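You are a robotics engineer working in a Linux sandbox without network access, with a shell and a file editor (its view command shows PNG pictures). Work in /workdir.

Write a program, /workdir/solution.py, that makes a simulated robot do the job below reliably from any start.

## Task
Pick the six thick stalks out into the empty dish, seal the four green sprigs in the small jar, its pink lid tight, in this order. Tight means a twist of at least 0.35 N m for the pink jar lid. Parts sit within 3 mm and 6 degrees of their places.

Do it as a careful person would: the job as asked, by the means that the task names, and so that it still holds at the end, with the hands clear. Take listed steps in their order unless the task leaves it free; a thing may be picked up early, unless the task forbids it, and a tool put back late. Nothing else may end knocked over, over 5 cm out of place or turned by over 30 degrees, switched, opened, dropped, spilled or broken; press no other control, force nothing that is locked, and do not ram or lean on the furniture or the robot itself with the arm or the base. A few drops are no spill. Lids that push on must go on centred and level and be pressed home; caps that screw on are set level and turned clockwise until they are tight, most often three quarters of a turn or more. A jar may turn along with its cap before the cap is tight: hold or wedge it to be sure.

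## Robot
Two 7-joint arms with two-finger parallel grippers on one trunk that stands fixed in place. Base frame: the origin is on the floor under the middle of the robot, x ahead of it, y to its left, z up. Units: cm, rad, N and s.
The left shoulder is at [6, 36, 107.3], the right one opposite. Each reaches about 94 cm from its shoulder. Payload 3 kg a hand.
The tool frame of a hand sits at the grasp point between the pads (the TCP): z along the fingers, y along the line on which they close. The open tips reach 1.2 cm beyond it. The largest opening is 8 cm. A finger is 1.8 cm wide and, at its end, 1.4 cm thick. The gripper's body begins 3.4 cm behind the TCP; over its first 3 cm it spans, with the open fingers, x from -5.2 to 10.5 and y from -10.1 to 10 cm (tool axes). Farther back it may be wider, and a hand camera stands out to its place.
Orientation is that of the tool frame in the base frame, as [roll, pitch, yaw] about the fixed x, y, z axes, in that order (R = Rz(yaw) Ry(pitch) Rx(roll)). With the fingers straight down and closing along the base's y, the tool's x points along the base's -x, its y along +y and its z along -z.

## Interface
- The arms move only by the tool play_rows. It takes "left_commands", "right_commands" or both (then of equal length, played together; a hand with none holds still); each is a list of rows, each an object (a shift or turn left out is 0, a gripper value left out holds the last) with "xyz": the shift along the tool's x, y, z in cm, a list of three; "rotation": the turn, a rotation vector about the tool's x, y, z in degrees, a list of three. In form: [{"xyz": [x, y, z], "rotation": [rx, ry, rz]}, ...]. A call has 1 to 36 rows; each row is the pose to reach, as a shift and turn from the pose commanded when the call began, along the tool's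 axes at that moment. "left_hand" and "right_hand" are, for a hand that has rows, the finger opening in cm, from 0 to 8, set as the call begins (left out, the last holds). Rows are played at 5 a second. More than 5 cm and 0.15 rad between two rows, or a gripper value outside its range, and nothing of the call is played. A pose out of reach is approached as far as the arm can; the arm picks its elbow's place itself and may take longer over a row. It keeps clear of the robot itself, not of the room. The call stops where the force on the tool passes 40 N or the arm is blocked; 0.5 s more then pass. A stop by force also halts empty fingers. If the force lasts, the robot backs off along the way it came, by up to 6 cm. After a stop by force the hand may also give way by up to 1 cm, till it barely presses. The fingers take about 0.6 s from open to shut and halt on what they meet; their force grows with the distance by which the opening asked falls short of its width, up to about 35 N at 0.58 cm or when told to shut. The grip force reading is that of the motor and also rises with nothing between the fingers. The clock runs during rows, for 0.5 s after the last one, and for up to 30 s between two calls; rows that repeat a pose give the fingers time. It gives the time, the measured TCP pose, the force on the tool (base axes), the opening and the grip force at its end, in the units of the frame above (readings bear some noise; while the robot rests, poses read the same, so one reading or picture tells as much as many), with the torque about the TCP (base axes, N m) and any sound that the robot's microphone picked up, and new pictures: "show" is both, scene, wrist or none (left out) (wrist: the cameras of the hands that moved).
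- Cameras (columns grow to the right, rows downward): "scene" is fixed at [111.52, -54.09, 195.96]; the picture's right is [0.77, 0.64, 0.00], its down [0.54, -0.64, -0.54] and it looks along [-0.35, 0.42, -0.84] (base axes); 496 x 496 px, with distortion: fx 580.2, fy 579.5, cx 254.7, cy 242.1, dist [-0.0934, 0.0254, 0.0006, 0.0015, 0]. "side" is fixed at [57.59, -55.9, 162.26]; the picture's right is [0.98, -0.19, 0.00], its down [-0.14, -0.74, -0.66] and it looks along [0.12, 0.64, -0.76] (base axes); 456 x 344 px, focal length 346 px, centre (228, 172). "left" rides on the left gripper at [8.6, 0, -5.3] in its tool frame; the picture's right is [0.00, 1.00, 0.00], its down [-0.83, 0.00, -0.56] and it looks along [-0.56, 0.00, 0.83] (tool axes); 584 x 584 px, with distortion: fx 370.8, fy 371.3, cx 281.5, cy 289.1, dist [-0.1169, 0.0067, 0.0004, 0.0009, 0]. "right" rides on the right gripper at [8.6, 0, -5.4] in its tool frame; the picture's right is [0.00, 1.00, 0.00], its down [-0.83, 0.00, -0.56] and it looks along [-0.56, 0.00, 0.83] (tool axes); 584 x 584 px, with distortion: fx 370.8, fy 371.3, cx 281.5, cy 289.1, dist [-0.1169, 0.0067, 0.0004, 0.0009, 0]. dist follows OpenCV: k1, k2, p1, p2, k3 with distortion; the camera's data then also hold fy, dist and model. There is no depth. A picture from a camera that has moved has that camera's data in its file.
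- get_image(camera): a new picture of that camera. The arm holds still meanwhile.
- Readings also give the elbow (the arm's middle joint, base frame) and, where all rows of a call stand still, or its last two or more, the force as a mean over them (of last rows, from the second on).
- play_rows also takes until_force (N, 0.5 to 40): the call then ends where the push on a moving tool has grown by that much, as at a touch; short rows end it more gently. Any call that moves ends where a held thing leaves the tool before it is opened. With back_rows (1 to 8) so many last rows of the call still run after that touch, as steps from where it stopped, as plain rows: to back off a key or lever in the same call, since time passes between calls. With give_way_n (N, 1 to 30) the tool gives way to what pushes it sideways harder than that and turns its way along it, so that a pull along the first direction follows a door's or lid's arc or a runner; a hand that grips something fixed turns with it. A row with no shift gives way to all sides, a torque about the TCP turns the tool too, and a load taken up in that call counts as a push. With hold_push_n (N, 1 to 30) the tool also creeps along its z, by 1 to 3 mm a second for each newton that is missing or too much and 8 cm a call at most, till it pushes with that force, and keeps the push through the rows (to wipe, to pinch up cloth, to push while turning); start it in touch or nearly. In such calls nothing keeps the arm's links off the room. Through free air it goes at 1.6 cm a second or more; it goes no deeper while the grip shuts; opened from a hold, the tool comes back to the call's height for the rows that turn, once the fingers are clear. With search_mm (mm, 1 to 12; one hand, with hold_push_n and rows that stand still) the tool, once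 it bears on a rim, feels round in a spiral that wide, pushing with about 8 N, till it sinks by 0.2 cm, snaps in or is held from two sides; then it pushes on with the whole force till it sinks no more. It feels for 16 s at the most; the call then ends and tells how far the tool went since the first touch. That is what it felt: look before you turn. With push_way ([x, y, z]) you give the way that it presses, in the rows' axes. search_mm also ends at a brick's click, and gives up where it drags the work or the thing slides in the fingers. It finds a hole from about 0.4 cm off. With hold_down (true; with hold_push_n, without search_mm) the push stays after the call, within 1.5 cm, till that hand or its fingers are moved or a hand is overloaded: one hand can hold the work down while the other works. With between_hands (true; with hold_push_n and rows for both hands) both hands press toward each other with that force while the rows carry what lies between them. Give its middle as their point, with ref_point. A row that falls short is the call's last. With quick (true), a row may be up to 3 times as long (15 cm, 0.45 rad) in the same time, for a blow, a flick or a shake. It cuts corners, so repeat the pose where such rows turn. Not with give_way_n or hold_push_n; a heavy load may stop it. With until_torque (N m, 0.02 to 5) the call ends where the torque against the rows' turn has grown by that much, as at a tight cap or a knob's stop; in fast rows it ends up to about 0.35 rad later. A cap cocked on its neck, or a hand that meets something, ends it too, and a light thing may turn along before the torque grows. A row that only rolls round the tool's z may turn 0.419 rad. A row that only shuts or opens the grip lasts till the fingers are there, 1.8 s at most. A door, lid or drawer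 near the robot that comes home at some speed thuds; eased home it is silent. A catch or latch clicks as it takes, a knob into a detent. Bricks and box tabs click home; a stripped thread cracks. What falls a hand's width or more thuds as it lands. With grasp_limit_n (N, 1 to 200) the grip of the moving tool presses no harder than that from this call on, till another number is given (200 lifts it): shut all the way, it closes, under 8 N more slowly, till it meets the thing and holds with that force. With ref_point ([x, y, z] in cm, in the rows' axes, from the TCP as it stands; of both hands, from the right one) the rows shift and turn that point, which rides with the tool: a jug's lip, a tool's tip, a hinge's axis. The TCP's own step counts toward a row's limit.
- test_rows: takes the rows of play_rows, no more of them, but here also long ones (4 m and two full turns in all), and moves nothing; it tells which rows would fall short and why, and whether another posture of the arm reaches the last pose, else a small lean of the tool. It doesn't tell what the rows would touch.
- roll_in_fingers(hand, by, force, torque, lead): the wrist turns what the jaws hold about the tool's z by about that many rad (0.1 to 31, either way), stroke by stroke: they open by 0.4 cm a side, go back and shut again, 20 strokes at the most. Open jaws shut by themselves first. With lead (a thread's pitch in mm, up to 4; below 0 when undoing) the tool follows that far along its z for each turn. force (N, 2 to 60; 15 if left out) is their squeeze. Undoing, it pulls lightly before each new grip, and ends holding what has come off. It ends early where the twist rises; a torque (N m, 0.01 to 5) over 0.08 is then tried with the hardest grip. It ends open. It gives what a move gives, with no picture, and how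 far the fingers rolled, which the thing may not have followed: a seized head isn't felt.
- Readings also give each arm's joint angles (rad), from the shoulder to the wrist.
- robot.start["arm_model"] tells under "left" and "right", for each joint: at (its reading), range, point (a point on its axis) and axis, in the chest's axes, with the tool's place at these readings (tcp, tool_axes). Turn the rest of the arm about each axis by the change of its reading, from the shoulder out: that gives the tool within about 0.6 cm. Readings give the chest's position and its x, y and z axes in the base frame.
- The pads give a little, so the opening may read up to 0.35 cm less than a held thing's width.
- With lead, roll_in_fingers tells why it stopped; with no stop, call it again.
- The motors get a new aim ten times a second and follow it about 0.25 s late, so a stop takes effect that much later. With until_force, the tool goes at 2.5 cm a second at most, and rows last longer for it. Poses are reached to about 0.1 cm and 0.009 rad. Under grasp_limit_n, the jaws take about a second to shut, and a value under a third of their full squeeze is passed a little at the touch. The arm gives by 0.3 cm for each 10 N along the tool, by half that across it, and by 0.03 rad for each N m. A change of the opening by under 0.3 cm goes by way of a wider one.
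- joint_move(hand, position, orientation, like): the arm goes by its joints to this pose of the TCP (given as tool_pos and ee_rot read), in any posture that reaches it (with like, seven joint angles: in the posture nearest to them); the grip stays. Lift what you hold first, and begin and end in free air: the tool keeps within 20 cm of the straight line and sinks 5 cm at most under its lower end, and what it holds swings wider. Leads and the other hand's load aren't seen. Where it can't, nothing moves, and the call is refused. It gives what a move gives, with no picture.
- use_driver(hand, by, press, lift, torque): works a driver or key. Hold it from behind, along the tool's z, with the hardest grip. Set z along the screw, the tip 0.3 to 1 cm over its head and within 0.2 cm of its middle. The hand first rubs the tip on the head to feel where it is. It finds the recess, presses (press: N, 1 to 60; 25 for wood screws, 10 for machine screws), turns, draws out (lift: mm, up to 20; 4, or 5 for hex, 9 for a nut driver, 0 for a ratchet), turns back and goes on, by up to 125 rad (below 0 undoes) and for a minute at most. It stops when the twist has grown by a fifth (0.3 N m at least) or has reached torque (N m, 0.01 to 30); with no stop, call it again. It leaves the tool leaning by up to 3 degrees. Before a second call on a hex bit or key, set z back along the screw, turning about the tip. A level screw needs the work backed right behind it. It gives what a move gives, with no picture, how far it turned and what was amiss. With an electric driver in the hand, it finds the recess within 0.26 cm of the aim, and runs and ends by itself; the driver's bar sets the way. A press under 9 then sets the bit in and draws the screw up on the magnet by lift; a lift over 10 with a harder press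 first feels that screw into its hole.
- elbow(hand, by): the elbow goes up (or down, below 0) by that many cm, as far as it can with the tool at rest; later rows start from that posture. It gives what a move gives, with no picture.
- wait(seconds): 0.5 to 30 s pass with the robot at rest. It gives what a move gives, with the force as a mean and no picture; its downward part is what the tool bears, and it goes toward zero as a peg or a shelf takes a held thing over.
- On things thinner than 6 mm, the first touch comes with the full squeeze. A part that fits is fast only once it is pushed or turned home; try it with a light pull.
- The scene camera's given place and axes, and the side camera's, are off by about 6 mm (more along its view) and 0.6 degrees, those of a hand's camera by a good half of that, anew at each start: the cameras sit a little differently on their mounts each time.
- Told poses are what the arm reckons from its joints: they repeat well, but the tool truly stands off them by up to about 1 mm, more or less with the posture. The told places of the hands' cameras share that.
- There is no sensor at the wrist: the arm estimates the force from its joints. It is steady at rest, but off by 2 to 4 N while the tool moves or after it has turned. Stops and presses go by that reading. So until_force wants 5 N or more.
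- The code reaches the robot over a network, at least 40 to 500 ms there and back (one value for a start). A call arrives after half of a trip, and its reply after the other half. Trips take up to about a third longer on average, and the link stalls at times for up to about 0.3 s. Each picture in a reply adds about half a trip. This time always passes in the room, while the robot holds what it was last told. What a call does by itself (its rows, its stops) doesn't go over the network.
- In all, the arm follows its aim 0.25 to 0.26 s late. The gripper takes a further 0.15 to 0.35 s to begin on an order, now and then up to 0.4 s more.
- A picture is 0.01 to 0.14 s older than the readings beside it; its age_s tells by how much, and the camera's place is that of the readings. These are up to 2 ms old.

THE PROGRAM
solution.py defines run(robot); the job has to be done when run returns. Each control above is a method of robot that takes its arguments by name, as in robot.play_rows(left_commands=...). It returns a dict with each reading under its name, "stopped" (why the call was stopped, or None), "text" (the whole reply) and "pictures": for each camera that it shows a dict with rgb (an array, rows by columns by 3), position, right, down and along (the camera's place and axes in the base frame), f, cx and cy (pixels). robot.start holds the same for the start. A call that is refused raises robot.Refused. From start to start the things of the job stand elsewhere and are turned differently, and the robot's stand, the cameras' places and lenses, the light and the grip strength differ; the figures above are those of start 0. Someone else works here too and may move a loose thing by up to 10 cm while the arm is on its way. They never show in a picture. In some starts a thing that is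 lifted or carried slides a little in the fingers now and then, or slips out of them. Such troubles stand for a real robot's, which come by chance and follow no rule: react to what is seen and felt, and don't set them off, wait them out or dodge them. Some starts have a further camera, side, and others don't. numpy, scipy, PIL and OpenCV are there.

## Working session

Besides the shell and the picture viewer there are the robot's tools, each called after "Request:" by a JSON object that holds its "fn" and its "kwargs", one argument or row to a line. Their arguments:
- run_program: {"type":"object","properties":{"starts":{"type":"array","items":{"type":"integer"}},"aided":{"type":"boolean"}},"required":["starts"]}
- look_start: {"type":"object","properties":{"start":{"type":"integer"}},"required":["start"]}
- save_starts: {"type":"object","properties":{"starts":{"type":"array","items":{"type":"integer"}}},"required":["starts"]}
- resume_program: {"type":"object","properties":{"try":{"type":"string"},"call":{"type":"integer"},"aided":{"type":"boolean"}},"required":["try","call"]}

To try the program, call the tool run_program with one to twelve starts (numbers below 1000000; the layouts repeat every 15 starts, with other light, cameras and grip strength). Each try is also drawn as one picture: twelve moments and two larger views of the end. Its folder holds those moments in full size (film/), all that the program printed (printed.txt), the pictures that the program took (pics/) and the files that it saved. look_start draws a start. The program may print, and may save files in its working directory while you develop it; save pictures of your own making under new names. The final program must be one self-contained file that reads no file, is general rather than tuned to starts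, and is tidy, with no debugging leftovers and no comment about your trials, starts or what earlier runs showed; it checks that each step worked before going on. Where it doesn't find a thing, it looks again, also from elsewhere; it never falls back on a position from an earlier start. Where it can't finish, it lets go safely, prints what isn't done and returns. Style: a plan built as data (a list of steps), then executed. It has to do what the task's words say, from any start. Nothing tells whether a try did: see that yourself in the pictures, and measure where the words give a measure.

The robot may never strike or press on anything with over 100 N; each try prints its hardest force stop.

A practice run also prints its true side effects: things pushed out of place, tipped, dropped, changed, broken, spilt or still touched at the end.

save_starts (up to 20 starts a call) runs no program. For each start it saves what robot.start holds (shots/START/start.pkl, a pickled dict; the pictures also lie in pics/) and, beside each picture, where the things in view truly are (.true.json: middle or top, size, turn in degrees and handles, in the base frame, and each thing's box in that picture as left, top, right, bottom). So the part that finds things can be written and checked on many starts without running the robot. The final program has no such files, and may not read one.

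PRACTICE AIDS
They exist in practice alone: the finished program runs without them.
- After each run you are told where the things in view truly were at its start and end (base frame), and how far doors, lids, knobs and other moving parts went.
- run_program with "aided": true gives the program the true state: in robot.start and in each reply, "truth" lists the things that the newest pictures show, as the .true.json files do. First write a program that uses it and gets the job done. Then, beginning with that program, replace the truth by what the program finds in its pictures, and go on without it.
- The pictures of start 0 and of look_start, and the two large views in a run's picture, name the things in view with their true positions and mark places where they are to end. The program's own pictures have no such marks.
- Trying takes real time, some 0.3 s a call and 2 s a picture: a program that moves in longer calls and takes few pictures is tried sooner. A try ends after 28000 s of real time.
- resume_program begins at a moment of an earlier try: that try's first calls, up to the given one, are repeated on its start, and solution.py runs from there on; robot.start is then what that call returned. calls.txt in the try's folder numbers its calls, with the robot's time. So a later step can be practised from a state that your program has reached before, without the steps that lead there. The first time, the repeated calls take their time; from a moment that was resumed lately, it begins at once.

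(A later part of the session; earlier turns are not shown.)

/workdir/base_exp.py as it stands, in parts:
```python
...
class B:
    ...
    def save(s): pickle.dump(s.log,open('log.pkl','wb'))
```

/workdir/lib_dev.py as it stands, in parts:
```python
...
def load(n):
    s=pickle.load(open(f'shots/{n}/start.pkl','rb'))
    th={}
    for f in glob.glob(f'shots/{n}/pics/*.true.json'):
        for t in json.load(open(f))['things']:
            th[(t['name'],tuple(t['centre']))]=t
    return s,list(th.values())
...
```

```bash
cd /workdir && ls runs/040_start193/pics | head -12; ls runs/040_start193/pics | grep png | wc -l; cat runs/040_start193/pics/$(ls runs/040_start193/pics | grep json | sed -n 10p); ls *.py; cat src/h_job.py
```

```text
000_left.json
000_left.png
000_right.json
000_right.png
000_scene.json
000_scene.png
000_side.json
000_side.png
005_left.json
005_left.png
007_left.json
007_left.png
284
{"position": [46.42, -37.33, 126.98], "right": [0.0351, 0.9994, -0.0039], "down": [0.9124, -0.0305, 0.4081], "along": [0.4077, -0.0178, -0.9129], "f": 370.8, "cx": 281.5, "cy": 289.1, "fy": 371.3, "dist": [-0.1169, 0.0067, 0.0004, 0.0009, 0], "model": "radial", "age_s": 0.052}base_exp.py
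collect.py
dbg.py
dev.py
e.py
e1.py
ed.py
exp.py
exp2.py
exp3.py
exp_head.py
final_040.py
ik.py
inject.py
lib_dev.py
lint.py
resume.py
solution.py
t1.py
t10.py
t11.py
t12.py
t13.py
t14.py
t15.py
t16.py
t17.py
t18.py
t19.py
t2.py
t20.py
t21.py
t22.py
t23.py
t24.py
t25.py
t26.py
t27.py
t28.py
t29.py
t3.py
t30.py
t31.py
t32.py
t33.py
t34.py
t35.py
t36.py
t37.py
t38.py
t39.py
t4.py
t5.py
t6.py
t7.py
t7b.py
t8.py
t9.py
trial.py


# ---------------------------------------------------------------- the job

class Job(Scout):
    """The steps of the job."""

    def __init__(self, robot):
        super().__init__(robot)
        self.jar_home = self.lid_level = self.lid_seat = None
        self.misses, self.waiting = [], None

    def let_go(self):
        """Put whatever is held back where it was taken, and raise the hands."""
        for arm in self.out:
            if arm.holding:
                place, axes = arm.taken_at
                with suppress(Failed):
                    if norm(arm.place - place) > 0.5:
                        arm.travel(place + 12 * UP, axes, place[2] + 12)
                        arm.feel_down(place, 1.5)
                arm.release(arm.width + 0.8)
            arm.move(at_height(arm.place, max(arm.place[2], self.ceiling)), step=2)

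    # ---- making room

    def slide(self, name, shift):
        """Slide the tray or the dish along one of its axes, with the open fingers against the inside of its rim."""
        pan, way = getattr(self.bench, name), shift / norm(shift)
        rim = pan.centre + way * (abs(pan.axes @ way) @ pan.size[:2] / 2 - PAN_FLANGE)
        start = at_height(rim - 2.15 * way, pan.top + 0.55)
        end = start + at_height(1.15 * way + shift, 0)
        axes, pitch, _ = tilted(bearing(way) / DEG + np.array([0, 180]), range(-24, 25, 6), [0])
        ends = end - 1.2 * (axes[..., 2] + UP)
        cost = abs(pitch) / 10 + Obstacles(self.bench, end, pan).cost(ends, axes, 5)
        pose = min((best_pose([arm], ends, axes, 5, cost + arm.strain(ends + start - end, axes)) for arm in self.arms),
                   key=lambda pose: pose.cost + 0.3 * (pose.arm not in self.out))
        say("slide", name, shift, pose.cost) #DBG
        if pose.cost == np.inf:
            raise Failed(f"the {name} cannot be slid")
        self.go(pose.arm, pose.place + start - end, pose.axes, opening=pose.opening)
        pose.arm.lower(pose.place + start - end)
        pose.arm.follow([(pose.place, pose.axes), (pose.place - at_height(0.6 * way, 0), pose.axes)], step=0.3)
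        self.place_pan(name, replace(pan, centre=pan.centre + shift))

    def slide_back(self, piece=None):
        """Undo the slides of the dish and the tray; given a piece, not those that give it room or that others bar."""
        for name in ("dish", "tray"):
            pan = getattr(self.bench, name)
            for way in pan.ways:
                shift = -min(self.slid[name] @ way, LONGEST_SLIDE) * way
                kept = piece and (max(pan.outside(piece.centre) + 0.5, -1) < pan.outside(piece.centre - way) < 16
                                  or self.in_the_way(name, shift))
                if self.slid[name] @ way > 1.4 and not kept:
                    self.locate_pan(name, self.nearest(pan.centre))
                    self.slide(name, shift)

    def restore_pans(self):
        """Slide the pans back, and see that they stand where they stood."""
        self.slide_back()
        for name in ("dish", "tray"):
            self.locate_pan(name, self.nearest(getattr(self.bench, name).centre))
        if max(map(norm, self.slid.values())) > 2.5:
            raise Failed("a pan is not back in its place")

    def free_slides(self, name, way):
        """The shifts, the least first, by which a pan can go this way without meeting anything or straying far."""
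        pan, shifts = getattr(self.bench, name), []
        rim, normals = pan.outline()
        for length in np.arange(min(FARTHEST_SLID[name] - self.slid[name] @ way, LONGEST_SLIDE), 0.75, -1.1)[::-1]:
            ahead = rim[normals @ way > 0.3] + (length + 0.3) * way
            if self.bench.tops(ahead, pan).max() > pan.table + 2.6:
                break
            shifts.append(length * way)
        return shifts

    def slides_away(self, name, piece):
        """The shifts, none among them, that take a pan away from a piece beside it."""
        pan = getattr(self.bench, name)
        if piece.floor > pan.table or pan.outside(piece.centre) > pan.size[2] * 2.4:
            return [np.zeros(2)]
        return [np.zeros(2)] + self.free_slides(name, max(pan.ways, key=lambda way: pan.outside(piece.centre - way)))

    def in_the_way(self, name, shift):
        """The pieces on the table that a pan would push along if it were slid so."""
        pan = getattr(self.bench, name)
        return [piece for piece in self.bench.pieces if piece.floor == pan.table and piece.score > 0.5 and shift.any()
                and pan.outside(piece.spine[:, :2] - shift).min() < piece.width / 2 - PAN_WALL]

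    def clear_and_slide(self, name, shift, piece):
        """Slide a pan for the sake of a piece, having first put the other pieces in its way into the tray."""
        bench, way, goal = self.bench, shift / norm(shift), self.slid[name] + shift
        others, outer, self.waiting = self.in_the_way(name, shift), self.waiting, piece
        bench.pieces.append(piece)
        try:
            for other in others:
                self.put_down(other, self.pick(other, bench.tray.centre))
        finally:
            bench.pieces, self.waiting = [other for other in bench.pieces if other is not piece], outer
        self.slide(name, min((goal - self.slid[name]) @ way, LONGEST_SLIDE) * way)

    def draw_near(self, name):
        """Slide a pan a little toward the robot, unless that would push a piece along."""
        way = min(getattr(self.bench, name).ways, key=lambda way: way @ self.bench.tray.axes[0])
        shifts = [shift for shift in self.free_slides(name, way)[:3] if not self.in_the_way(name, shift)]
        if shifts:
            self.slide(name, shifts[-1])

    def uncover(self):
        """Draw the pans toward the robot to show what lies under their far flanges."""
        self.slide_back()
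        for name in self.slid:
            self.locate_pan(name, self.nearest(getattr(self.bench, name).centre))
            self.draw_near(name)

    def drag(self, piece, shift, pose, stroke, depth=0.13):
        """Draw a piece along the floor, under the shut fingertips or ahead of the parted ones."""
        self.go(pose.arm, pose.place, pose.axes, opening=pose.opening)
        level = pose.arm.feel_down(pose.place, 0.8) or 0.0
        say("drag", shift, pose.opening, pose.cost, level) #DBG
        start = pose.place + UP * (min(level, 0.3) + 0.08 if pose.opening else min(level, 0.5) - depth)
        pose.arm.follow([(place, pose.axes) for place in (start, start + stroke, start + stroke + UP)], step=0.25)
        piece.centre = piece.centre + shift

    def scrape(self, piece):
        """Drag a piece off the tray's wall, once a nudge has set that wall beside the tips. Returns whether it did."""
        bench, middle, inset = self.bench, self.bench.tray.centre, -self.bench.tray.outside(piece.centre)
        way = max(bench.tray.ways, key=lambda way: bench.tray.outside(piece.centre - way))
        if not 2 < inset < 3.7:
            return False
        if way @ bench.tray.axes[0] < -0.5:
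            self.draw_near("tray")
            piece.centre = piece.centre + bench.tray.centre - middle
        axes = tilted(bearing(way) / DEG + np.array([0, 180]), range(-9, 10, 3), [0])[0]
        places = at_height(piece.centre + max(3 - inset, 0) * way, piece.floor + piece.width) - 1.2 * axes[..., 2]
        cost = Obstacles(replace(bench, pieces=[]), piece.centre, bench.tray).cost(places, axes, 0)
        pose = best_pose(self.arms, places, axes, 0, cost + 12 * abs(axes[:, :2, 2] @ way - 0.05))
        say("scrape", inset, way, pose.cost) #DBG
        if pose.cost == np.inf:
            raise Failed(f"a {piece.kind} at the tray's wall is out of reach")
        clear, nudge = (pose.place + at_height(gap * way, 0.85) for gap in (0.8, -0.36))
        self.go(pose.arm, clear, pose.axes, opening=0)
        pose.arm.lower(clear)
        pose.arm.follow([(nudge, pose.axes), (clear, pose.axes)], step=0.2)
        self.drag(piece, 4 * way, pose, at_height(4 * way, 0), 0.28 if piece.kind == "stalk" else 0.1)
        return True

    def make_room(self, piece, cost, handicap):
        """Slide a pan, set the jar aside or drag the piece if that gives a better grasp. Returns whether it did."""
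        def bother(remedy):
            tray, dish, jar, drag = remedy
            others = self.in_the_way("tray", tray) + self.in_the_way("dish", dish)
            return (1.5 * jar + 0.6 * drag.any() + sum(0.5 * s.any() + 0.1 * norm(s) for s in (tray, dish, drag))
                    + tray.any() * ramp(norm(self.slid["tray"] + tray), 4.5, 6.5)
                    + sum(np.inf if self.waiting else 0.6 for _ in others))

        bench, best = self.bench, None
        drags = [length * heading(bench.tray.yaw + k * np.pi / 4) for length in (2.5, 5) for k in range(8)]
        outward = piece.centre - bench.tray.centre
        drags = [np.zeros(2)] + [drag for drag in drags if norm(outward + drag) < norm(outward) + 1.2]
        for remedy in sorted(itertools.product(self.slides_away("tray", piece), self.slides_away("dish", piece),
                                               {False, norm(piece.centre - bench.jar) < 14}, drags), key=bother)[1:140]:
            tray, dish, jar, drag = remedy
            total = bother(remedy)
            changed = replace(bench, tray=replace(bench.tray, centre=bench.tray.centre + tray),
                              dish=replace(bench.dish, centre=bench.dish.centre + dish), jar=None if jar else bench.jar)
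            if total < cost and drag.any():
                total += 0.5 * plan_drag(changed, piece, drag, self.arms)[0].cost
            if total < cost:
                total += plan_grasp(changed, replace(piece, centre=piece.centre + drag), self.arms, handicap).cost
            if total < cost:
                cost, best = total, remedy
        if best is None:
            return False
        tray, dish, jar, drag = best
        say("remedy", *best, cost) #DBG
        if jar:
            self.set_jar_aside(piece.centre)
        for name, shift in (("tray", tray), ("dish", dish)):
            if shift.any():
                self.clear_and_slide(name, shift, piece)
        if not (jar or tray.any() or dish.any()):
            self.drag(piece, drag, *plan_drag(bench, piece, drag, self.arms))
        return True

    def spot_for_jar(self, merit):
        """The free place beside the tray that has the most merit, a function of its room and its position."""
        bench, arm = self.bench, self.nearest(self.bench.jar)
        grid = Grid(bench.tray.centre, (20, 54), 0.3, bench.tray.yaw)
        room = ndimage.distance_transform_edt(bench.tops(grid.xy, bench.jar) == 0) * grid.cell
        beyond = (grid.xy - grid.centre) @ grid.axes[0]
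        free = (room > 4.0) & (beyond > -7) & (arm.slack(at_height(grid.xy, bench.table + 6), FINGERS_DOWN) > 1.5)
        if not free.any():
            raise Failed("there is no free place for the jar")
        return grid.xy[free][merit(room[free], grid.xy[free]).argmax()]

    def set_jar_aside(self, avoid):
        """Carry the open jar, upright, to a roomy place well away from avoid."""
        bench, arm = self.bench, self.nearest(self.bench.jar)
        height = bench.table + JAR_HEIGHT - 2.4
        self.locate_jar(arm)
        spot = self.spot_for_jar(lambda room, xy: np.minimum(room, 9) + np.minimum(norm(xy - avoid), 14)
                                 - 0.25 * norm(xy - bench.jar))
        if self.jar_home is None:
            self.jar_home = bench.jar
        say("move jar", bench.jar, spot) #DBG
        self.take_round(plan_upright(bench, at_height(bench.jar, height), 8, [arm], bench.jar), JAR_RADIUS, 20)
        self.stand_jar(arm, spot, height)
        self.locate_jar(arm)

    def take_round(self, pose, radius, force):
        """Grip the jar or the lid from above."""
        if pose.cost == np.inf:
            raise Failed("there is no room for the hand")
        self.go(pose.arm, pose.place, pose.axes, opening=pose.opening)
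        pose.arm.lower(pose.place)
        if abs(pose.arm.grip(force) - 2 * radius) > 0.5:
            raise Failed("the fingers did not close on the jar or its lid")

    def leave_round(self, arm):
        """Let go of the standing jar or its lid. A dip wipes it off a pad, till the lid is seen clear of both."""
        grid, aside = Grid((0, 0), (2, 4.2), 0.05), 0.0
        arm.release(8)
        for _ in range(4):
            place = arm.place + aside * arm.axes[:, 1]
            arm.follow([(goal, arm.axes) for goal in (arm.place - 0.6 * UP, place - 0.6 * UP, place)], step=0.2)
            pink = arm.picture().in_hand("pink", grid, 0) > 0.4
            aside = grid.xy[pink, 1].mean() if pink.mean() > 0.3 else 0.0
            say("aside", aside, pink.mean()) #DBG
            if abs(aside) < 0.6:
                break
        arm.move(at_height(arm.place, self.ceiling), step=1)

    def stand_jar(self, arm, spot, height):
        """Stand the held jar on the table, carrying it just high enough; height is that of the tool once it stands."""
        bench = self.bench
        pose = plan_upright(bench, at_height(spot, height), 8, [arm], bench.jar)
        way = np.linspace(arm.place[:2], spot, 40)[:, None] + 4 * heading(np.arange(12) * np.pi / 6)
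        above = height + max(bench.tops(way, bench.jar).max() - bench.table, 1) + 1.2
        arm.travel(at_height(spot, above), pose.axes, above)
        if arm.feel_down(at_height(spot, height), 1.0) is None:
            raise Failed("the jar did not meet the table")
        self.leave_round(arm)
        bench.jar = spot

    # ---- stalks and sprigs

    def missed(self, piece):
        return sum(piece.distance(xy) < 0.6 for xy in self.misses)

    def pick(self, piece, goal):
        """Take a piece, by choice with the arm that reaches the goal. Returns the grasp."""
        def handicap(arm):
            return 0.8 * ramp(norm(goal - arm.shoulder[:2]), 78, 92)

        self.bench.pieces = [other for other in self.bench.pieces if other is not piece]
        for bearable in (1.7 - 1.2 * self.missed(piece), 2.6, 3.6, 4.5, np.inf):
< truncated lines 330-399 >
... a held sprig go in the jar's mouth. Returns whether the arm reaches that far."""
        bench, arm = self.bench, grasp.arm
        axes, pitch, _ = tilted(range(0, 360, 15), range(-24, 25, 6), [0])
        lowest = (gripper_points(arm.width + 1) @ axes[:, 2].T).min(0)
        places = at_height(bench.jar - (axes @ grasp.load[3])[:, :2], bench.table + JAR_HEIGHT + 0.35 - lowest)
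        swing = abs(arm.twist(places, yaw_and_lean(axes)[0]) - arm.twist(arm.place, arm.yaw))
        pose = best_pose([arm], places, axes, arm.width + 1, abs(pitch) / 10 + 0.1 * swing)
        if pose.cost > 4:
            return False
        offset = pose.place - at_height(bench.jar, 0)
        self.locate_jar(arm)
        self.go(arm, at_height(bench.jar, 0) + offset, pose.axes)
        arm.lower(at_height(bench.jar, 0) + offset)
        arm.release(pose.opening)
        return True

    def count_in_dish(self, brought, closely):
        """How many of the stalks that were brought to the dish lie in it."""
        near = self.nearest(self.bench.dish.centre)
        self.laid = self.stalks_in_dish(self.locate_pan("dish", near if closely else self.out[0]))
        if closely or len(self.laid) != brought:
            middle = at_height(self.bench.dish.centre, self.bench.table)
            self.laid = self.stalks_in_dish(self.look_round(near, middle, 23))
        return min(len(self.laid), brought)

    def bring(self, piece, vessel):
        """Take one piece toward its vessel. Returns whether it may have got there."""
        grasp = None
        with suppress(Failed):
            self.slide_back(piece)
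        try:
            grasp = self.pick(piece, vessel)
            among_leaves = piece.floor > self.bench.table and grasp.arm.width < 4 and piece.put_down < 2
            deliver = self.into_dish if piece.kind == "stalk" else self.into_jar
            leafy = among_leaves and (grasp.litter > 0.13 or self.carries_leaves(grasp.arm, piece.kind))
            if not leafy and deliver(grasp):
                return True
            self.put_down(piece, grasp)
            return False
        except Failed as why:
            say("SETBACK", why) #DBG
            dropped = grasp is not None and not grasp.arm.holding
            spot = grasp.arm.place[:2] if dropped else piece.centre
            self.misses.append(piece.centre)
            self.let_go()
            found = self.search(piece.kind, spot)
            return dropped and found < 1 and norm(spot - vessel) < 18

    def gather(self, kind, count, brought=0):
        """Bring so many stalks into the dish, or so many sprigs into the jar. Stalks brought before are counted."""
        def promise(piece):
            behind_tray = (piece.centre - bench.tray.centre) @ bench.tray.axes[0] > TRAY_SIZE[0] / 2
            return piece.score * 0.6 ** min(self.missed(piece) + behind_tray, 4)

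        bench, jar_view, known_misses = self.bench, None, len(self.misses)
        unchecked, done, surveys = brought > 0, max(brought - 1, 0), 0
        for _ in range(4 * count + 8):
            with suppress(Failed):
                if unchecked:
                    last = done + 1 == count
                    done = (self.count_in_dish(brought, last) if kind == "stalk"
                            else done + self.jar_gained(*jar_view, last))
                    unchecked = False
                if done >= count:
                    return
                piece = max((piece for piece in bench.pieces if piece.kind == kind), key=promise, default=None)
                if piece and (promise(piece) > 0.17 or len(self.misses) <= known_misses + surveys):
                    say("PIECE", done, describe(piece)) #DBG
                    unchecked = self.bring(piece, bench.dish.centre if kind == "stalk" else bench.jar)
                    brought, jar_view = brought + unchecked, self.jar_view
                elif surveys < 4:
                    known_misses, surveys = len(self.misses), surveys + 1
                    if surveys % 2 == 0:
                        with suppress(Failed):
                            self.uncover()
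                    self.survey()
                    unchecked = kind == "stalk" and brought > done
        if kind == "sprig" or brought < count or any(p.kind == kind and p.score > 0.3 for p in bench.pieces):
            raise Failed(f"only {done} of the {count} {kind}s are in place")
        print(f"All stalks went to the dish and none is left elsewhere, but only {done} can be told apart in it.")

    def return_leaf(self, pinch, gap):
        """Pinch a leaf up from the dish, closing the fingers to gap, and let it go low over the tray."""
        tray, arm = self.bench.tray, pinch.arm
        self.go(arm, pinch.place, pinch.axes, opening=pinch.opening)
        level = arm.feel_down(pinch.place, 1.2) or 0.0
        arm.move(pinch.place + UP * (level + 0.06))
        arm.follow([(arm.place, arm.axes)] * 6, opening=gap, grasp_limit_n=10)
        say("pinch", pinch.place, np.round(pinch.axes[2, :2] / DEG), pinch.cost, "level", level, "width", arm.width) #DBG
        arm.move(arm.place + UP * 5, step=1)
        place = at_height(tray.centre - 5 * heading(arm.azimuth(tray.centre)), tray.top)
        self.go(arm, place, attitude(arm.yaw_for(place, arm.twist(arm.place, arm.yaw))))
        arm.lower(place)
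        arm.release(8)

    def clear_dish(self, count):
        """Take leaves that came along with the stalks back to the tray, counting the stalks again after each."""
        bench = self.bench
        for gap in (1.0, 0.45) * 2:
            pinches = [plan_pinch(replace(bench, pieces=self.laid), spot, self.arms)
                       for spot in find_leaves(self.laid, bench.dish)]
            pinch = min(pinches, key=lambda pose: pose.cost, default=None)
            say("leaves in dish", [p.cost for p in pinches]) #DBG
            if not pinch or pinch.cost == np.inf:
                break
            with suppress(Failed):
                self.return_leaf(pinch, gap)
            self.gather("stalk", count, count)
        if find_leaves(self.laid, bench.dish):
            print("A stray leaf is left among the stalks in the dish.")

    def look_into_jar(self):
        self.locate_jar(self.nearest(self.bench.jar))

    # ---- the lid

    def feel_lid(self, arm):
        """Feel with the shut fingers how high over the table the lid on the jar sits."""
        place = at_height(self.bench.jar, self.bench.table + LID_SEATED + LID_HEIGHT + 1.2)
        self.go(arm, place, attitude(arm.yaw_for(place, arm.twist(place, arm.yaw))))
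        arm.release(0)
        level = arm.feel_down(place, 1.8)
        arm.move(at_height(place, self.ceiling), step=2)
        say("lid height", level) #DBG
        if level is None:
            raise Failed("the lid is not on the jar")
        return LID_SEATED + level

    def take_lid(self, arm):
        bench = self.bench
        if bench.lid is None:
            self.survey()
        if bench.lid is None:
            raise Failed("the lid is not in sight")
        self.locate_jar(arm, 3)
        near, bench.lid = bench.lid, None
        bench.lid = self.locate_lid(arm, near, LID_HEIGHT)
        place = at_height(bench.lid, floor_at(bench.pans, bench.lid) + LID_GRIP)
        if plan_upright(bench, place, 7, [arm], bench.lid).cost > 1.5 and norm(bench.lid - bench.jar) < 14:
            self.set_jar_aside(bench.lid)
            self.locate_jar(arm, 3)
        self.take_round(plan_upright(bench, place, 7, [arm], bench.lid), LID_RADIUS, 200)

    def lower_lid(self, arm):
        """Lower the held lid onto the jar's neck, feeling round if it lands on the rim, and let it settle."""
        bench = self.bench
        place = at_height(bench.jar, bench.table + LID_RESTING + LID_GRIP)
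        self.go(arm, place, attitude(arm.yaw_for(place, arm.twist(place, arm.yaw))))
        found = find_mouth([arm.picture()], Grid(place, 5, 0.04), bench.table + JAR_HEIGHT, JAR_MOUTH)[0]
        say("jar under lid", found - bench.jar) #DBG
        if norm(found - bench.jar) > 0.5:
            self.locate_jar(arm, 3)
            place[:2] = bench.jar
            self.go(arm, place, attitude(arm.yaw_for(place, 0)))
        for offset in [np.zeros(2), *(0.2 * heading(np.arange(5) * 4 * np.pi / 5))]:
            level = arm.feel_down(place + at_height(offset, 0), 1.5)
            say("lid on", level) #DBG
            if level is None:
                break
            if level < 0.45:
                self.leave_round(arm)
                return
            arm.move(at_height(arm.place, place[2] + 1.6), step=0.5)
        raise Failed("the lid did not go onto the neck")

    def set_lid(self):
        """Set the lid level on the jar's neck, unless it lies there already."""
        bench, arm = self.bench, self.nearest(self.bench.jar)
        top = LID_RESTING + LID_HEIGHT
        views = self.look_round(arm, at_height(bench.jar, bench.table + top), 16, 2)
        if find_lid(views, bench.pans, Grid(bench.jar, 4.5, 0.15), top) is None:
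            self.take_lid(arm)
            self.lower_lid(arm)
        self.lid_level, origin = self.feel_lid(arm), arm.taken_at
        if self.lid_level > LID_RESTING + 0.4:
            self.grip_lid(arm, 0)
            arm.taken_at = origin
            raise Failed("the lid does not sit level on the neck")
        bench.lid, self.lid_seat = None, self.lid_level - LID_RESTING + LID_SEATED

    def grip_lid(self, arm, twist):
        """Find the jar by its lid, and grip the lid with the wrist wound up by twist."""
        bench = self.bench
        bench.jar = self.locate_lid(arm, bench.jar, self.lid_level + LID_HEIGHT)
        place = at_height(bench.jar, bench.table + self.lid_level + LID_GRIP)
        self.take_round(Grasp(arm, place, attitude(arm.yaw_for(place, twist)), 7.6, 0), LID_RADIUS, 200)

    def screw(self, arm, angle, **options):
        arm.follow([(arm.place - UP * LID_LEAD * part / (2 * np.pi), turn(-UP * part) @ arm.axes)
                    for part in np.linspace(0, angle, int(angle) + 2)[1:]], **options)

    def run_lid_down(self):
        """Turn the lid down till it is near its seat, pressing on it so that the table holds the jar."""
        arm = self.nearest(self.bench.jar)
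        self.grip_lid(arm, np.pi)
        self.screw(arm, 270 * DEG, hold_push_n=22)
        self.leave_round(arm)
        self.lid_level = self.feel_lid(arm)
        if self.lid_level > self.lid_seat + 0.15:
            raise Failed("the lid is not yet near its seat")

    def meeting(self, helper):
        """The helper's pose, level and as near to the jar's place as it reaches, for holding the lifted jar."""
        between = np.mean([arm.shoulder[:2] for arm in self.arms], 0) + (56, 0)
        for xy in np.linspace(self.bench.jar, between, 30):
            way = heading(helper.azimuth(xy) - helper.outward * 55 * DEG)
            place, axes = at_height(xy, self.bench.table + 17), attitude(bearing(way), way * np.pi / 2)
            if helper.slack(place, axes) > 9:
                break
        return place, axes

    def turn_home(self, arm, helper, twist):
        """Turn the lid in small steps. Returns whether the helper came to feel the twist steadily, or a hard stop."""
        rest, turned, felt = helper.read("moment")[2], 0.0, [0.0] * 8
        while turned < 220 * DEG:
            angle = (5 if max(felt[-2:]) < 0.2 else 2) * DEG
            self.screw(arm, angle)
            felt, turned = felt[1:] + [abs(arm.reply[f"{helper.side}_moment"][2] - rest)], turned + angle
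            say("twist", turned / DEG, felt[-1], arm.reply[f"{helper.side}_ft_force"], arm.read("moment")) #DBG
            if np.median(felt) > twist or felt[-1] > 1.5 * twist:
                return True
        return False

    def tighten(self, twist):
        """Lift the jar by its lid, hold it with the other hand, turn the lid up to twist (N m) and stand it down."""
        bench, arm = self.bench, self.nearest(self.bench.jar)
        helper, = (other for other in self.arms if other is not arm)
        self.grip_lid(arm, 100 * DEG)
        height = arm.place[2]
        place, axes = self.meeting(helper)
        top, waiting = place + 5 * UP, place - 14 * axes[:, 2]
        behind = place - 26 * axes[:, 2] + 4 * UP, attitude(bearing(axes[:, 2]))
        self.use(arm, helper)
        helper.travel(*behind, self.ceiling, opening=8)
        try:
            helper.move(waiting, axes)
            arm.travel(top, attitude(arm.yaw_for(top, 100 * DEG)), height + 6)
            helper.move(place, axes, step=2)
            say("helper", helper.measured()[0] - place, helper.read("joint angles")) #DBG
            if abs(helper.grip(200) - 2 * JAR_RADIUS) > 0.5:
                raise Failed("the jar did not come along with its lid")
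            tight = self.turn_home(arm, helper, twist)
        finally:
            helper.release(8)
            helper.move(waiting, axes, step=2)
        home = bench.jar if self.jar_home is None else self.jar_home
        arm.move(at_height(top, height + 6))
        self.stand_jar(arm, self.spot_for_jar(lambda room, xy: -norm(xy - home)), height)
        helper.move(*behind)
        if not tight:
            raise Failed("the lid did not come tight")

    def check_jar(self):
        """See that the closed jar stands, and feel that its lid is down on its seat."""
        arm = self.nearest(self.bench.jar)
        self.bench.jar = self.locate_lid(arm, self.bench.jar, LID_SEATED + LID_HEIGHT)
        if self.feel_lid(arm) > self.lid_seat + 0.2:
            raise Failed("the lid is not on its seat")


# The steps: (what is done, by which method, with which arguments, in how many attempts at the most).
PLAN = [
    ("find the tray", Job.find_tray, {}, 2),
    ("find the things on the bench", Job.survey, {}, 3),
    ("pick the six stalks into the dish", Job.gather, {"kind": "stalk", "count": 6}, 1),
    ("take stray leaves back to the tray", Job.clear_dish, {"count": 6}, 1),
    ("look into the empty jar", Job.look_into_jar, {}, 2),
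    ("put the four sprigs into the jar", Job.gather, {"kind": "sprig", "count": 4}, 1),
    ("slide the tray and the dish back", Job.restore_pans, {}, 4),
    ("set the lid on the jar", Job.set_lid, {}, 4),
    ("run the lid down its thread", Job.run_lid_down, {}, 3),
    ("tighten the lid", Job.tighten, {"twist": 0.55}, 3),
    ("check the closed jar", Job.check_jar, {}, 2),
    ("take the hands away", Job.use, {}, 2),
]


def run(robot):
    job = Job(robot)
    for number, (name, step, arguments, attempts) in enumerate(PLAN):
        for _ in range(attempts):
            try:
                step(job, **arguments)
                break
            except Failed as why:
                print(f"Could not {name}: {why}.")
                with suppress(Failed):
                    job.let_go()
        else:
            print(f"Not done: {'; '.join(name for name, *_ in PLAN[number:])}.")
            return
    print("Done.")
```

```bash
cd /workdir && sed -n 238,315p src/h_job.py; cat > sheet.py <<'EOF'
import sys, json, glob, os
from PIL import Image, ImageDraw
def sheet(run, lo, hi, out, size=200, cols=8, only=None):
    fs=[f for f in sorted(glob.glob(f'runs/{run}/pics/*.png')) if lo<=int(os.path.basename(f).split('_')[0])<=hi]
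    if only: fs=[f for f in fs if int(os.path.basename(f).split('_')[0]) in only]
    rows=(len(fs)+cols-1)//cols
    im=Image.new('RGB',(cols*size,rows*size))
    d=ImageDraw.Draw(im)
    for i,f in enumerate(fs):
        im.paste(Image.open(f).resize((size,size),Image.LANCZOS),((i%cols)*size,(i//cols)*size))
        d.text(((i%cols)*size+3,(i//cols)*size+3),os.path.basename(f)[:-4],fill=(255,255,0))
    im.save(out)
def where(run):
    t={int(l.split()[0]):l.split()[1] for l in open(f'runs/{run}/calls.txt')}
    o=[]
    for f in sorted(glob.glob(f'runs/{run}/pics/*.json')):
        if 'true' in f: continue
        j=json.load(open(f)); p=j['position']; a=j['along']; n=int(os.path.basename(f).split('_')[0])
        k=(76-p[2])/a[2] if a[2]<0 else 0
        o.append(f"{n}{os.path.basename(f).split('_')[1][0]}:{p[0]+k*a[0]:.0f},{p[1]+k*a[1]:.0f},h{p[2]-76:.0f}")
    print(' '.join(o))
EOF
python -c "
from sheet import *
where('040_start193')"
```

```text
        way = np.linspace(arm.place[:2], spot, 40)[:, None] + 4 * heading(np.arange(12) * np.pi / 6)
        above = height + max(bench.tops(way, bench.jar).max() - bench.table, 1) + 1.2
        arm.travel(at_height(spot, above), pose.axes, above)
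        if arm.feel_down(at_height(spot, height), 1.0) is None:
            raise Failed("the jar did not meet the table")
        self.leave_round(arm)
        bench.jar = spot

    # ---- stalks and sprigs

    def missed(self, piece):
        return sum(piece.distance(xy) < 0.6 for xy in self.misses)

    def pick(self, piece, goal):
        """Take a piece, by choice with the arm that reaches the goal. Returns the grasp."""
        def handicap(arm):
            return 0.8 * ramp(norm(goal - arm.shoulder[:2]), 78, 92)

        self.bench.pieces = [other for other in self.bench.pieces if other is not piece]
        for bearable in (1.7 - 1.2 * self.missed(piece), 2.6, 3.6, 4.5, np.inf):
            piece, views = self.inspect(piece)
            self.bench.pieces = [other for other in self.bench.pieces if not piece.matches(other)]
            grasp = plan_grasp(self.bench, piece, self.arms, handicap)
            say("  plan", grasp.dbg) #DBG
            if grasp.cost <= bearable or piece.floor > self.bench.table + 1:
                break
            if not (self.make_room(piece, grasp.cost + max(1.7 - bearable, 0), handicap)
                    or grasp.cost > 4.5 and self.scrape(piece)):
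                break
        if grasp.cost == np.inf:
            raise Failed(f"there is no room for the hand at a {piece.kind}")
        arm = grasp.arm
        self.go(arm, grasp.place, grasp.axes, opening=grasp.opening)
        arm.lower(grasp.place + UP * (4 + piece.width))
        across = heading(piece.yaw + np.pi / 2) * (piece.kind == "stalk")
        shift = (self.sight_piece(piece, views + [arm.picture()] * 6).centre - piece.centre) @ across
        level = arm.feel_down(grasp.place + at_height(np.clip(shift, -0.25, 0.25) * across, 0), piece.width + 0.6)
        say("  touch", level) #DBG
        arm.move(at_height(arm.place, grasp.place[2] + max(level or 0, -0.4) + grasp.lift))
        width = arm.grip(10, 0.28 if piece.kind == "stalk" else 1.55)
        say("  width", width, "litter", grasp.litter) #DBG
        if not (0.4 < width < 0.75 or 6 < width < 7.6 if piece.kind == "stalk" else 1.65 < width < 3.4):
            raise Failed(f"the fingers did not close on a {piece.kind} alone")
        arm.move(arm.place + UP * 5, step=1)
        return grasp

    def lay(self, grasp, pan, crowding):
        """Put the held piece down in a pan. Returns the points along it, or None if the arm does not reach."""
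        pose = plan_laying(self.bench, pan, grasp, crowding)
        say("  lay", pose.place, np.round(pose.axes[2, :2] / DEG), pose.cost) #DBG
        if pose.cost == np.inf:
            return None
        self.go(pose.arm, pose.place, pose.axes)
        pose.arm.lower(pose.place)
        pose.arm.release(pose.opening)
        pose.arm.move(pose.place + 4 * UP, step=1)
        return pose.place + grasp.load @ pose.axes.T

    def put_down(self, piece, grasp):
        """Put the held piece down on a bare part of the tray that both arms reach."""
        bench, arm = self.bench, grasp.arm
        views = self.locate_pan("tray", arm, self.look_round(arm, at_height(bench.tray.centre, bench.table), 27, 2))
        grid = Grid(bench.tray.centre, 17, 0.2)
        leaves = blur(fuse((view.sample(points, view.tint("tan") + view.tint("green"))[0], weight)
                           for view, points, weight in sightings(views, bench.pans, grid, 0.4))[0], 5)

        def crowding(load):
            slack = np.min([each.slack(load[:, 3], FINGERS_DOWN) for each in self.arms], 0)
            return (4 * leaves[grid.cells(load)].mean(1) + 0.3 * np.maximum(2 - slack, 0)
                    + ramp(bench.tray.outside(load[:, 3]), -7, -5))

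        load = self.lay(grasp, bench.tray, crowding)
        if load is None:
            raise Failed("the tray is out of reach")
        bench.pieces.append(replace(piece, centre=load[3, :2], yaw=bearing(load[6] - load[0]), score=1.0,
                                    floor=bench.table + PAN_FLOOR, put_down=piece.put_down + 1))

    def into_dish(self, grasp):
0l:73,37,h40 0r:79,-22,h39 0s:58,-1,h117 0s:56,9,h112 5l:60,56,h51 7l:69,38,h51 10l:75,22,h51 12l:76,6,h51 16r:60,-56,h51 18r:69,-38,h51 21r:75,-21,h51 23r:76,-6,h51 29l:66,14,h29 32l:66,36,h29 34l:98,36,h28 36l:98,21,h28 39l:98,5,h27 41l:67,8,h20 44l:74,34,h33 46l:75,16,h33 48l:63,13,h21 52r:66,-23,h29 55r:65,-1,h29 57r:97,-5,h27 60r:67,3,h20 62r:75,-5,h33 65r:75,-23,h33 67r:63,-2,h21 71l:59,8,h21 74l:49,6,h21 81l:59,8,h21 84l:49,6,h21 90r:54,6,h11 102l:59,10,h25 107l:56,0,h25 109l:50,7,h25 114r:60,-12,h21 116r:51,-9,h21 120r:55,-12,h11 128r:69,-15,h28 135r:69,-16,h28 139l:78,11,h39 144l:62,30,h21 147l:54,24,h21 150l:58,28,h11 158l:75,-30,h24 165l:70,-30,h26 167l:78,10,h21 169l:69,6,h21 174r:72,6,h11 182r:79,3,h19 184r:79,9,h19 186r:76,-22,h28 193r:69,-16,h28 196l:87,17,h20 198l:78,12,h21 204l:88,17,h20 206l:78,12,h21 210l:82,14,h11 217l:67,-29,h27 224l:70,-30,h26 226l:66,-4,h39 233r:75,-9,h21 235r:73,-1,h21 237r:67,-6,h21 240r:68,-4,h10 248r:73,5,h26 250r:62,7,h26 257r:64,-0,h21 259r:74,-3,h21 262r:69,-2,h11 270r:79,3,h19 272r:80,9,h19 276r:73,-8,h25 278r:71,1,h25 280r:64,-5,h25 284l:77,5,h21 286l:67,1,h21 290r:72,4,h11 298r:79,3,h19 300r:79,9,h19 302r:76,-22,h28 308r:69,-16,h28 310r:66,-21,h29 312r:64,1,h29 314r:97,-2,h27 317r:65,3,h20 319r:75,-6,h33 321r:75,-24,h33 323r:64,-3,h21 325r:69,-36,h32 327r:70,-35,h32 330l:65,16,h29 332l:64,38,h29 334l:96,39,h28 337l:97,24,h28 339l:98,9,h27 341l:68,9,h21 343l:74,34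,h33 345l:74,15,h33 347l:63,13,h21 349l:65,58,h32 351l:71,49,h32 355r:77,-4,h21 357r:75,4,h20 359r:68,-2,h21 362r:74,-2,h11 371r:68,-2,h25 373r:75,5,h25 375r:77,-5,h25 378l:79,9,h21 380l:78,1,h20 382l:71,6,h21 389l:74,9,h21 391l:73,1,h21 393l:66,6,h21 396l:70,6,h25 398l:78,0,h25 400l:79,10,h25 404r:79,-6,h21 406r:77,3,h20 408r:70,-3,h21 410r:58,3,h39 412r:70,16,h39 414r:75,-0,h39 417r:79,-6,h25 419r:77,3,h25 421r:70,-3,h25 424l:73,11,h39 430l:77,18,h21 432l:77,9,h21 434l:69,14,h21 437l:69,14,h25 439l:77,9,h25 441l:77,19,h25 443l:73,14,h39 449r:75,-25,h28 455r:62,-27,h29 457r:63,-5,h29 459r:94,-11,h28 461r:65,2,h20 463r:72,-5,h33 465r:72,-23,h33 467r:60,-2,h21 469r:64,-43,h32 471r:68,-35,h32 474l:61,10,h29 476l:63,32,h29 478l:95,30,h28 481l:94,15,h28 483l:93,-0,h28 485l:62,7,h20 487l:72,35,h33 489l:72,16,h33 491l:61,13,h21 493l:67,52,h32 495l:68,50,h32 498r:72,-25,h28 505l:73,11,h39 511r:77,-5,h20 513r:75,4,h20 515r:69,-2,h21 522r:72,-4,h21 524r:70,4,h21 526r:64,-2,h21 529r:69,-2,h25 531r:76,4,h25 533r:78,-5,h25 536l:78,5,h21 538l:76,-4,h20 540l:69,2,h21 542l:58,8,h39 544l:71,-4,h39 547l:74,13,h39 550l:78,6,h25 552l:76,-4,h25 554l:69,2,h25 556l:57,8,h39 561l:71,9,h21 563l:70,1,h21 565l:63,7,h21 569r:70,3,h11 578l:72,10,h25 580l:70,0,h25 582l:63,7,h25 584l:69,20,h29 586l:71,42,h29 588l:104,39,h27 590l:102,24,h27 592l:100,8,h27 594l:69,-3,h20 596l:72,11,h21 598l:81,34,h33 600l:78,15,h33 602l:64,2,h21 604l:66,14,h21 606l:75,61,h32 608l:80,50,h32 612r:64,-16,h29 614r:65,5,h29 616r:97,-3,h27 618r:76,-5,h33 620r:73,-24,h33 622r:65,-32,h32 624r:66,-35,h32 627l:65,14,h21 629l:64,5,h21 631l:57,11,h21 634l:57,10,h25 637l:64,4,h25 639l:66,14,h25 641l:70,18,h21 643l:69,9,h21 645l:62,14,h21 649r:69,13,h12 657l:70,18,h25 659l:69,9,h25 661l:61,14,h25 665r:63,-5,h21 667r:60,3,h21 669r:54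,-3,h21 672r:54,-3,h25 674r:60,3,h25 676r:63,-5,h25 679l:65,14,h20 681l:64,5,h21 683l:57,11,h21 686l:57,11,h25 688l:64,5,h25 690l:66,14,h25 692l:74,14,h39 698r:76,-25,h28 704r:57,-21,h29 706r:58,0,h29 708r:90,-8,h28 710r:60,4,h20 712r:67,-6,h33 714r:65,-24,h33 716r:57,-2,h21 718r:57,-37,h32 720r:60,-35,h32 723l:61,14,h29 725l:64,37,h29 727l:95,33,h28 729l:93,18,h28 731l:91,2,h28 733l:61,8,h21 735l:72,33,h33 737l:70,15,h33 739l:58,14,h21 741l:67,56,h32 743l:70,49,h32 747r:72,-25,h28 753l:73,12,h39 758l:65,14,h21 760l:64,5,h21 762l:57,11,h21 765l:56,11,h25 767l:64,4,h25 769l:65,14,h25 772r:63,-6,h21 774r:60,2,h21 776r:55,-4,h21 779r:54,-4,h25 781r:61,3,h25 783r:63,-6,h25 787l:65,15,h21 789l:64,6,h21 791l:57,12,h21 794l:56,12,h25 796l:64,6,h25 798l:65,15,h25 801r:63,-4,h20 803r:60,4,h21 805r:54,-2,h21 808r:54,-3,h25 810r:60,5,h25 812r:63,-5,h25 815l:65,14,h21 817l:64,5,h21 819l:57,11,h21 822l:57,11,h25 824l:64,5,h25 826l:66,14,h25
```

```bash
cd /workdir && python -c "
from sheet import *
sheet('040_start193',71,135,'v.png',size=320,cols=5)"; sed -n 62,100p runs/040_start193/calls.txt | tr '\n' ';'
```

```text
62 144.6 s play_rows;63 147.3 s play_rows;64 147.4 s get_image;65 153.3 s play_rows;66 153.4 s get_image;67 162.6 s play_rows;68 168.5 s play_rows;69 172.9 s play_rows;70 173.1 s get_image;71 176.2 s play_rows;72 180.0 s play_rows;73 180.9 s play_rows;74 183.7 s play_rows;75 185.3 s play_rows;76 187.1 s play_rows;77 188.0 s play_rows;78 193.8 s play_rows;79 199.0 s play_rows;80 199.1 s get_image;81 200.0 s play_rows;82 204.5 s joint_move;83 208.0 s play_rows;84 208.1 s get_image;85 212.4 s play_rows;86 212.6 s get_image;87 222.0 s play_rows;88 223.1 s play_rows;89 227.0 s play_rows;90 227.2 s get_image;91 233.1 s play_rows;92 233.2 s get_image;93 238.4 s play_rows;94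 242.8 s play_rows;95 242.9 s get_image;96 246.2 s play_rows;97 250.2 s play_rows;98 251.0 s play_rows;99 255.6 s play_rows;100 257.2 s play_rows;
```

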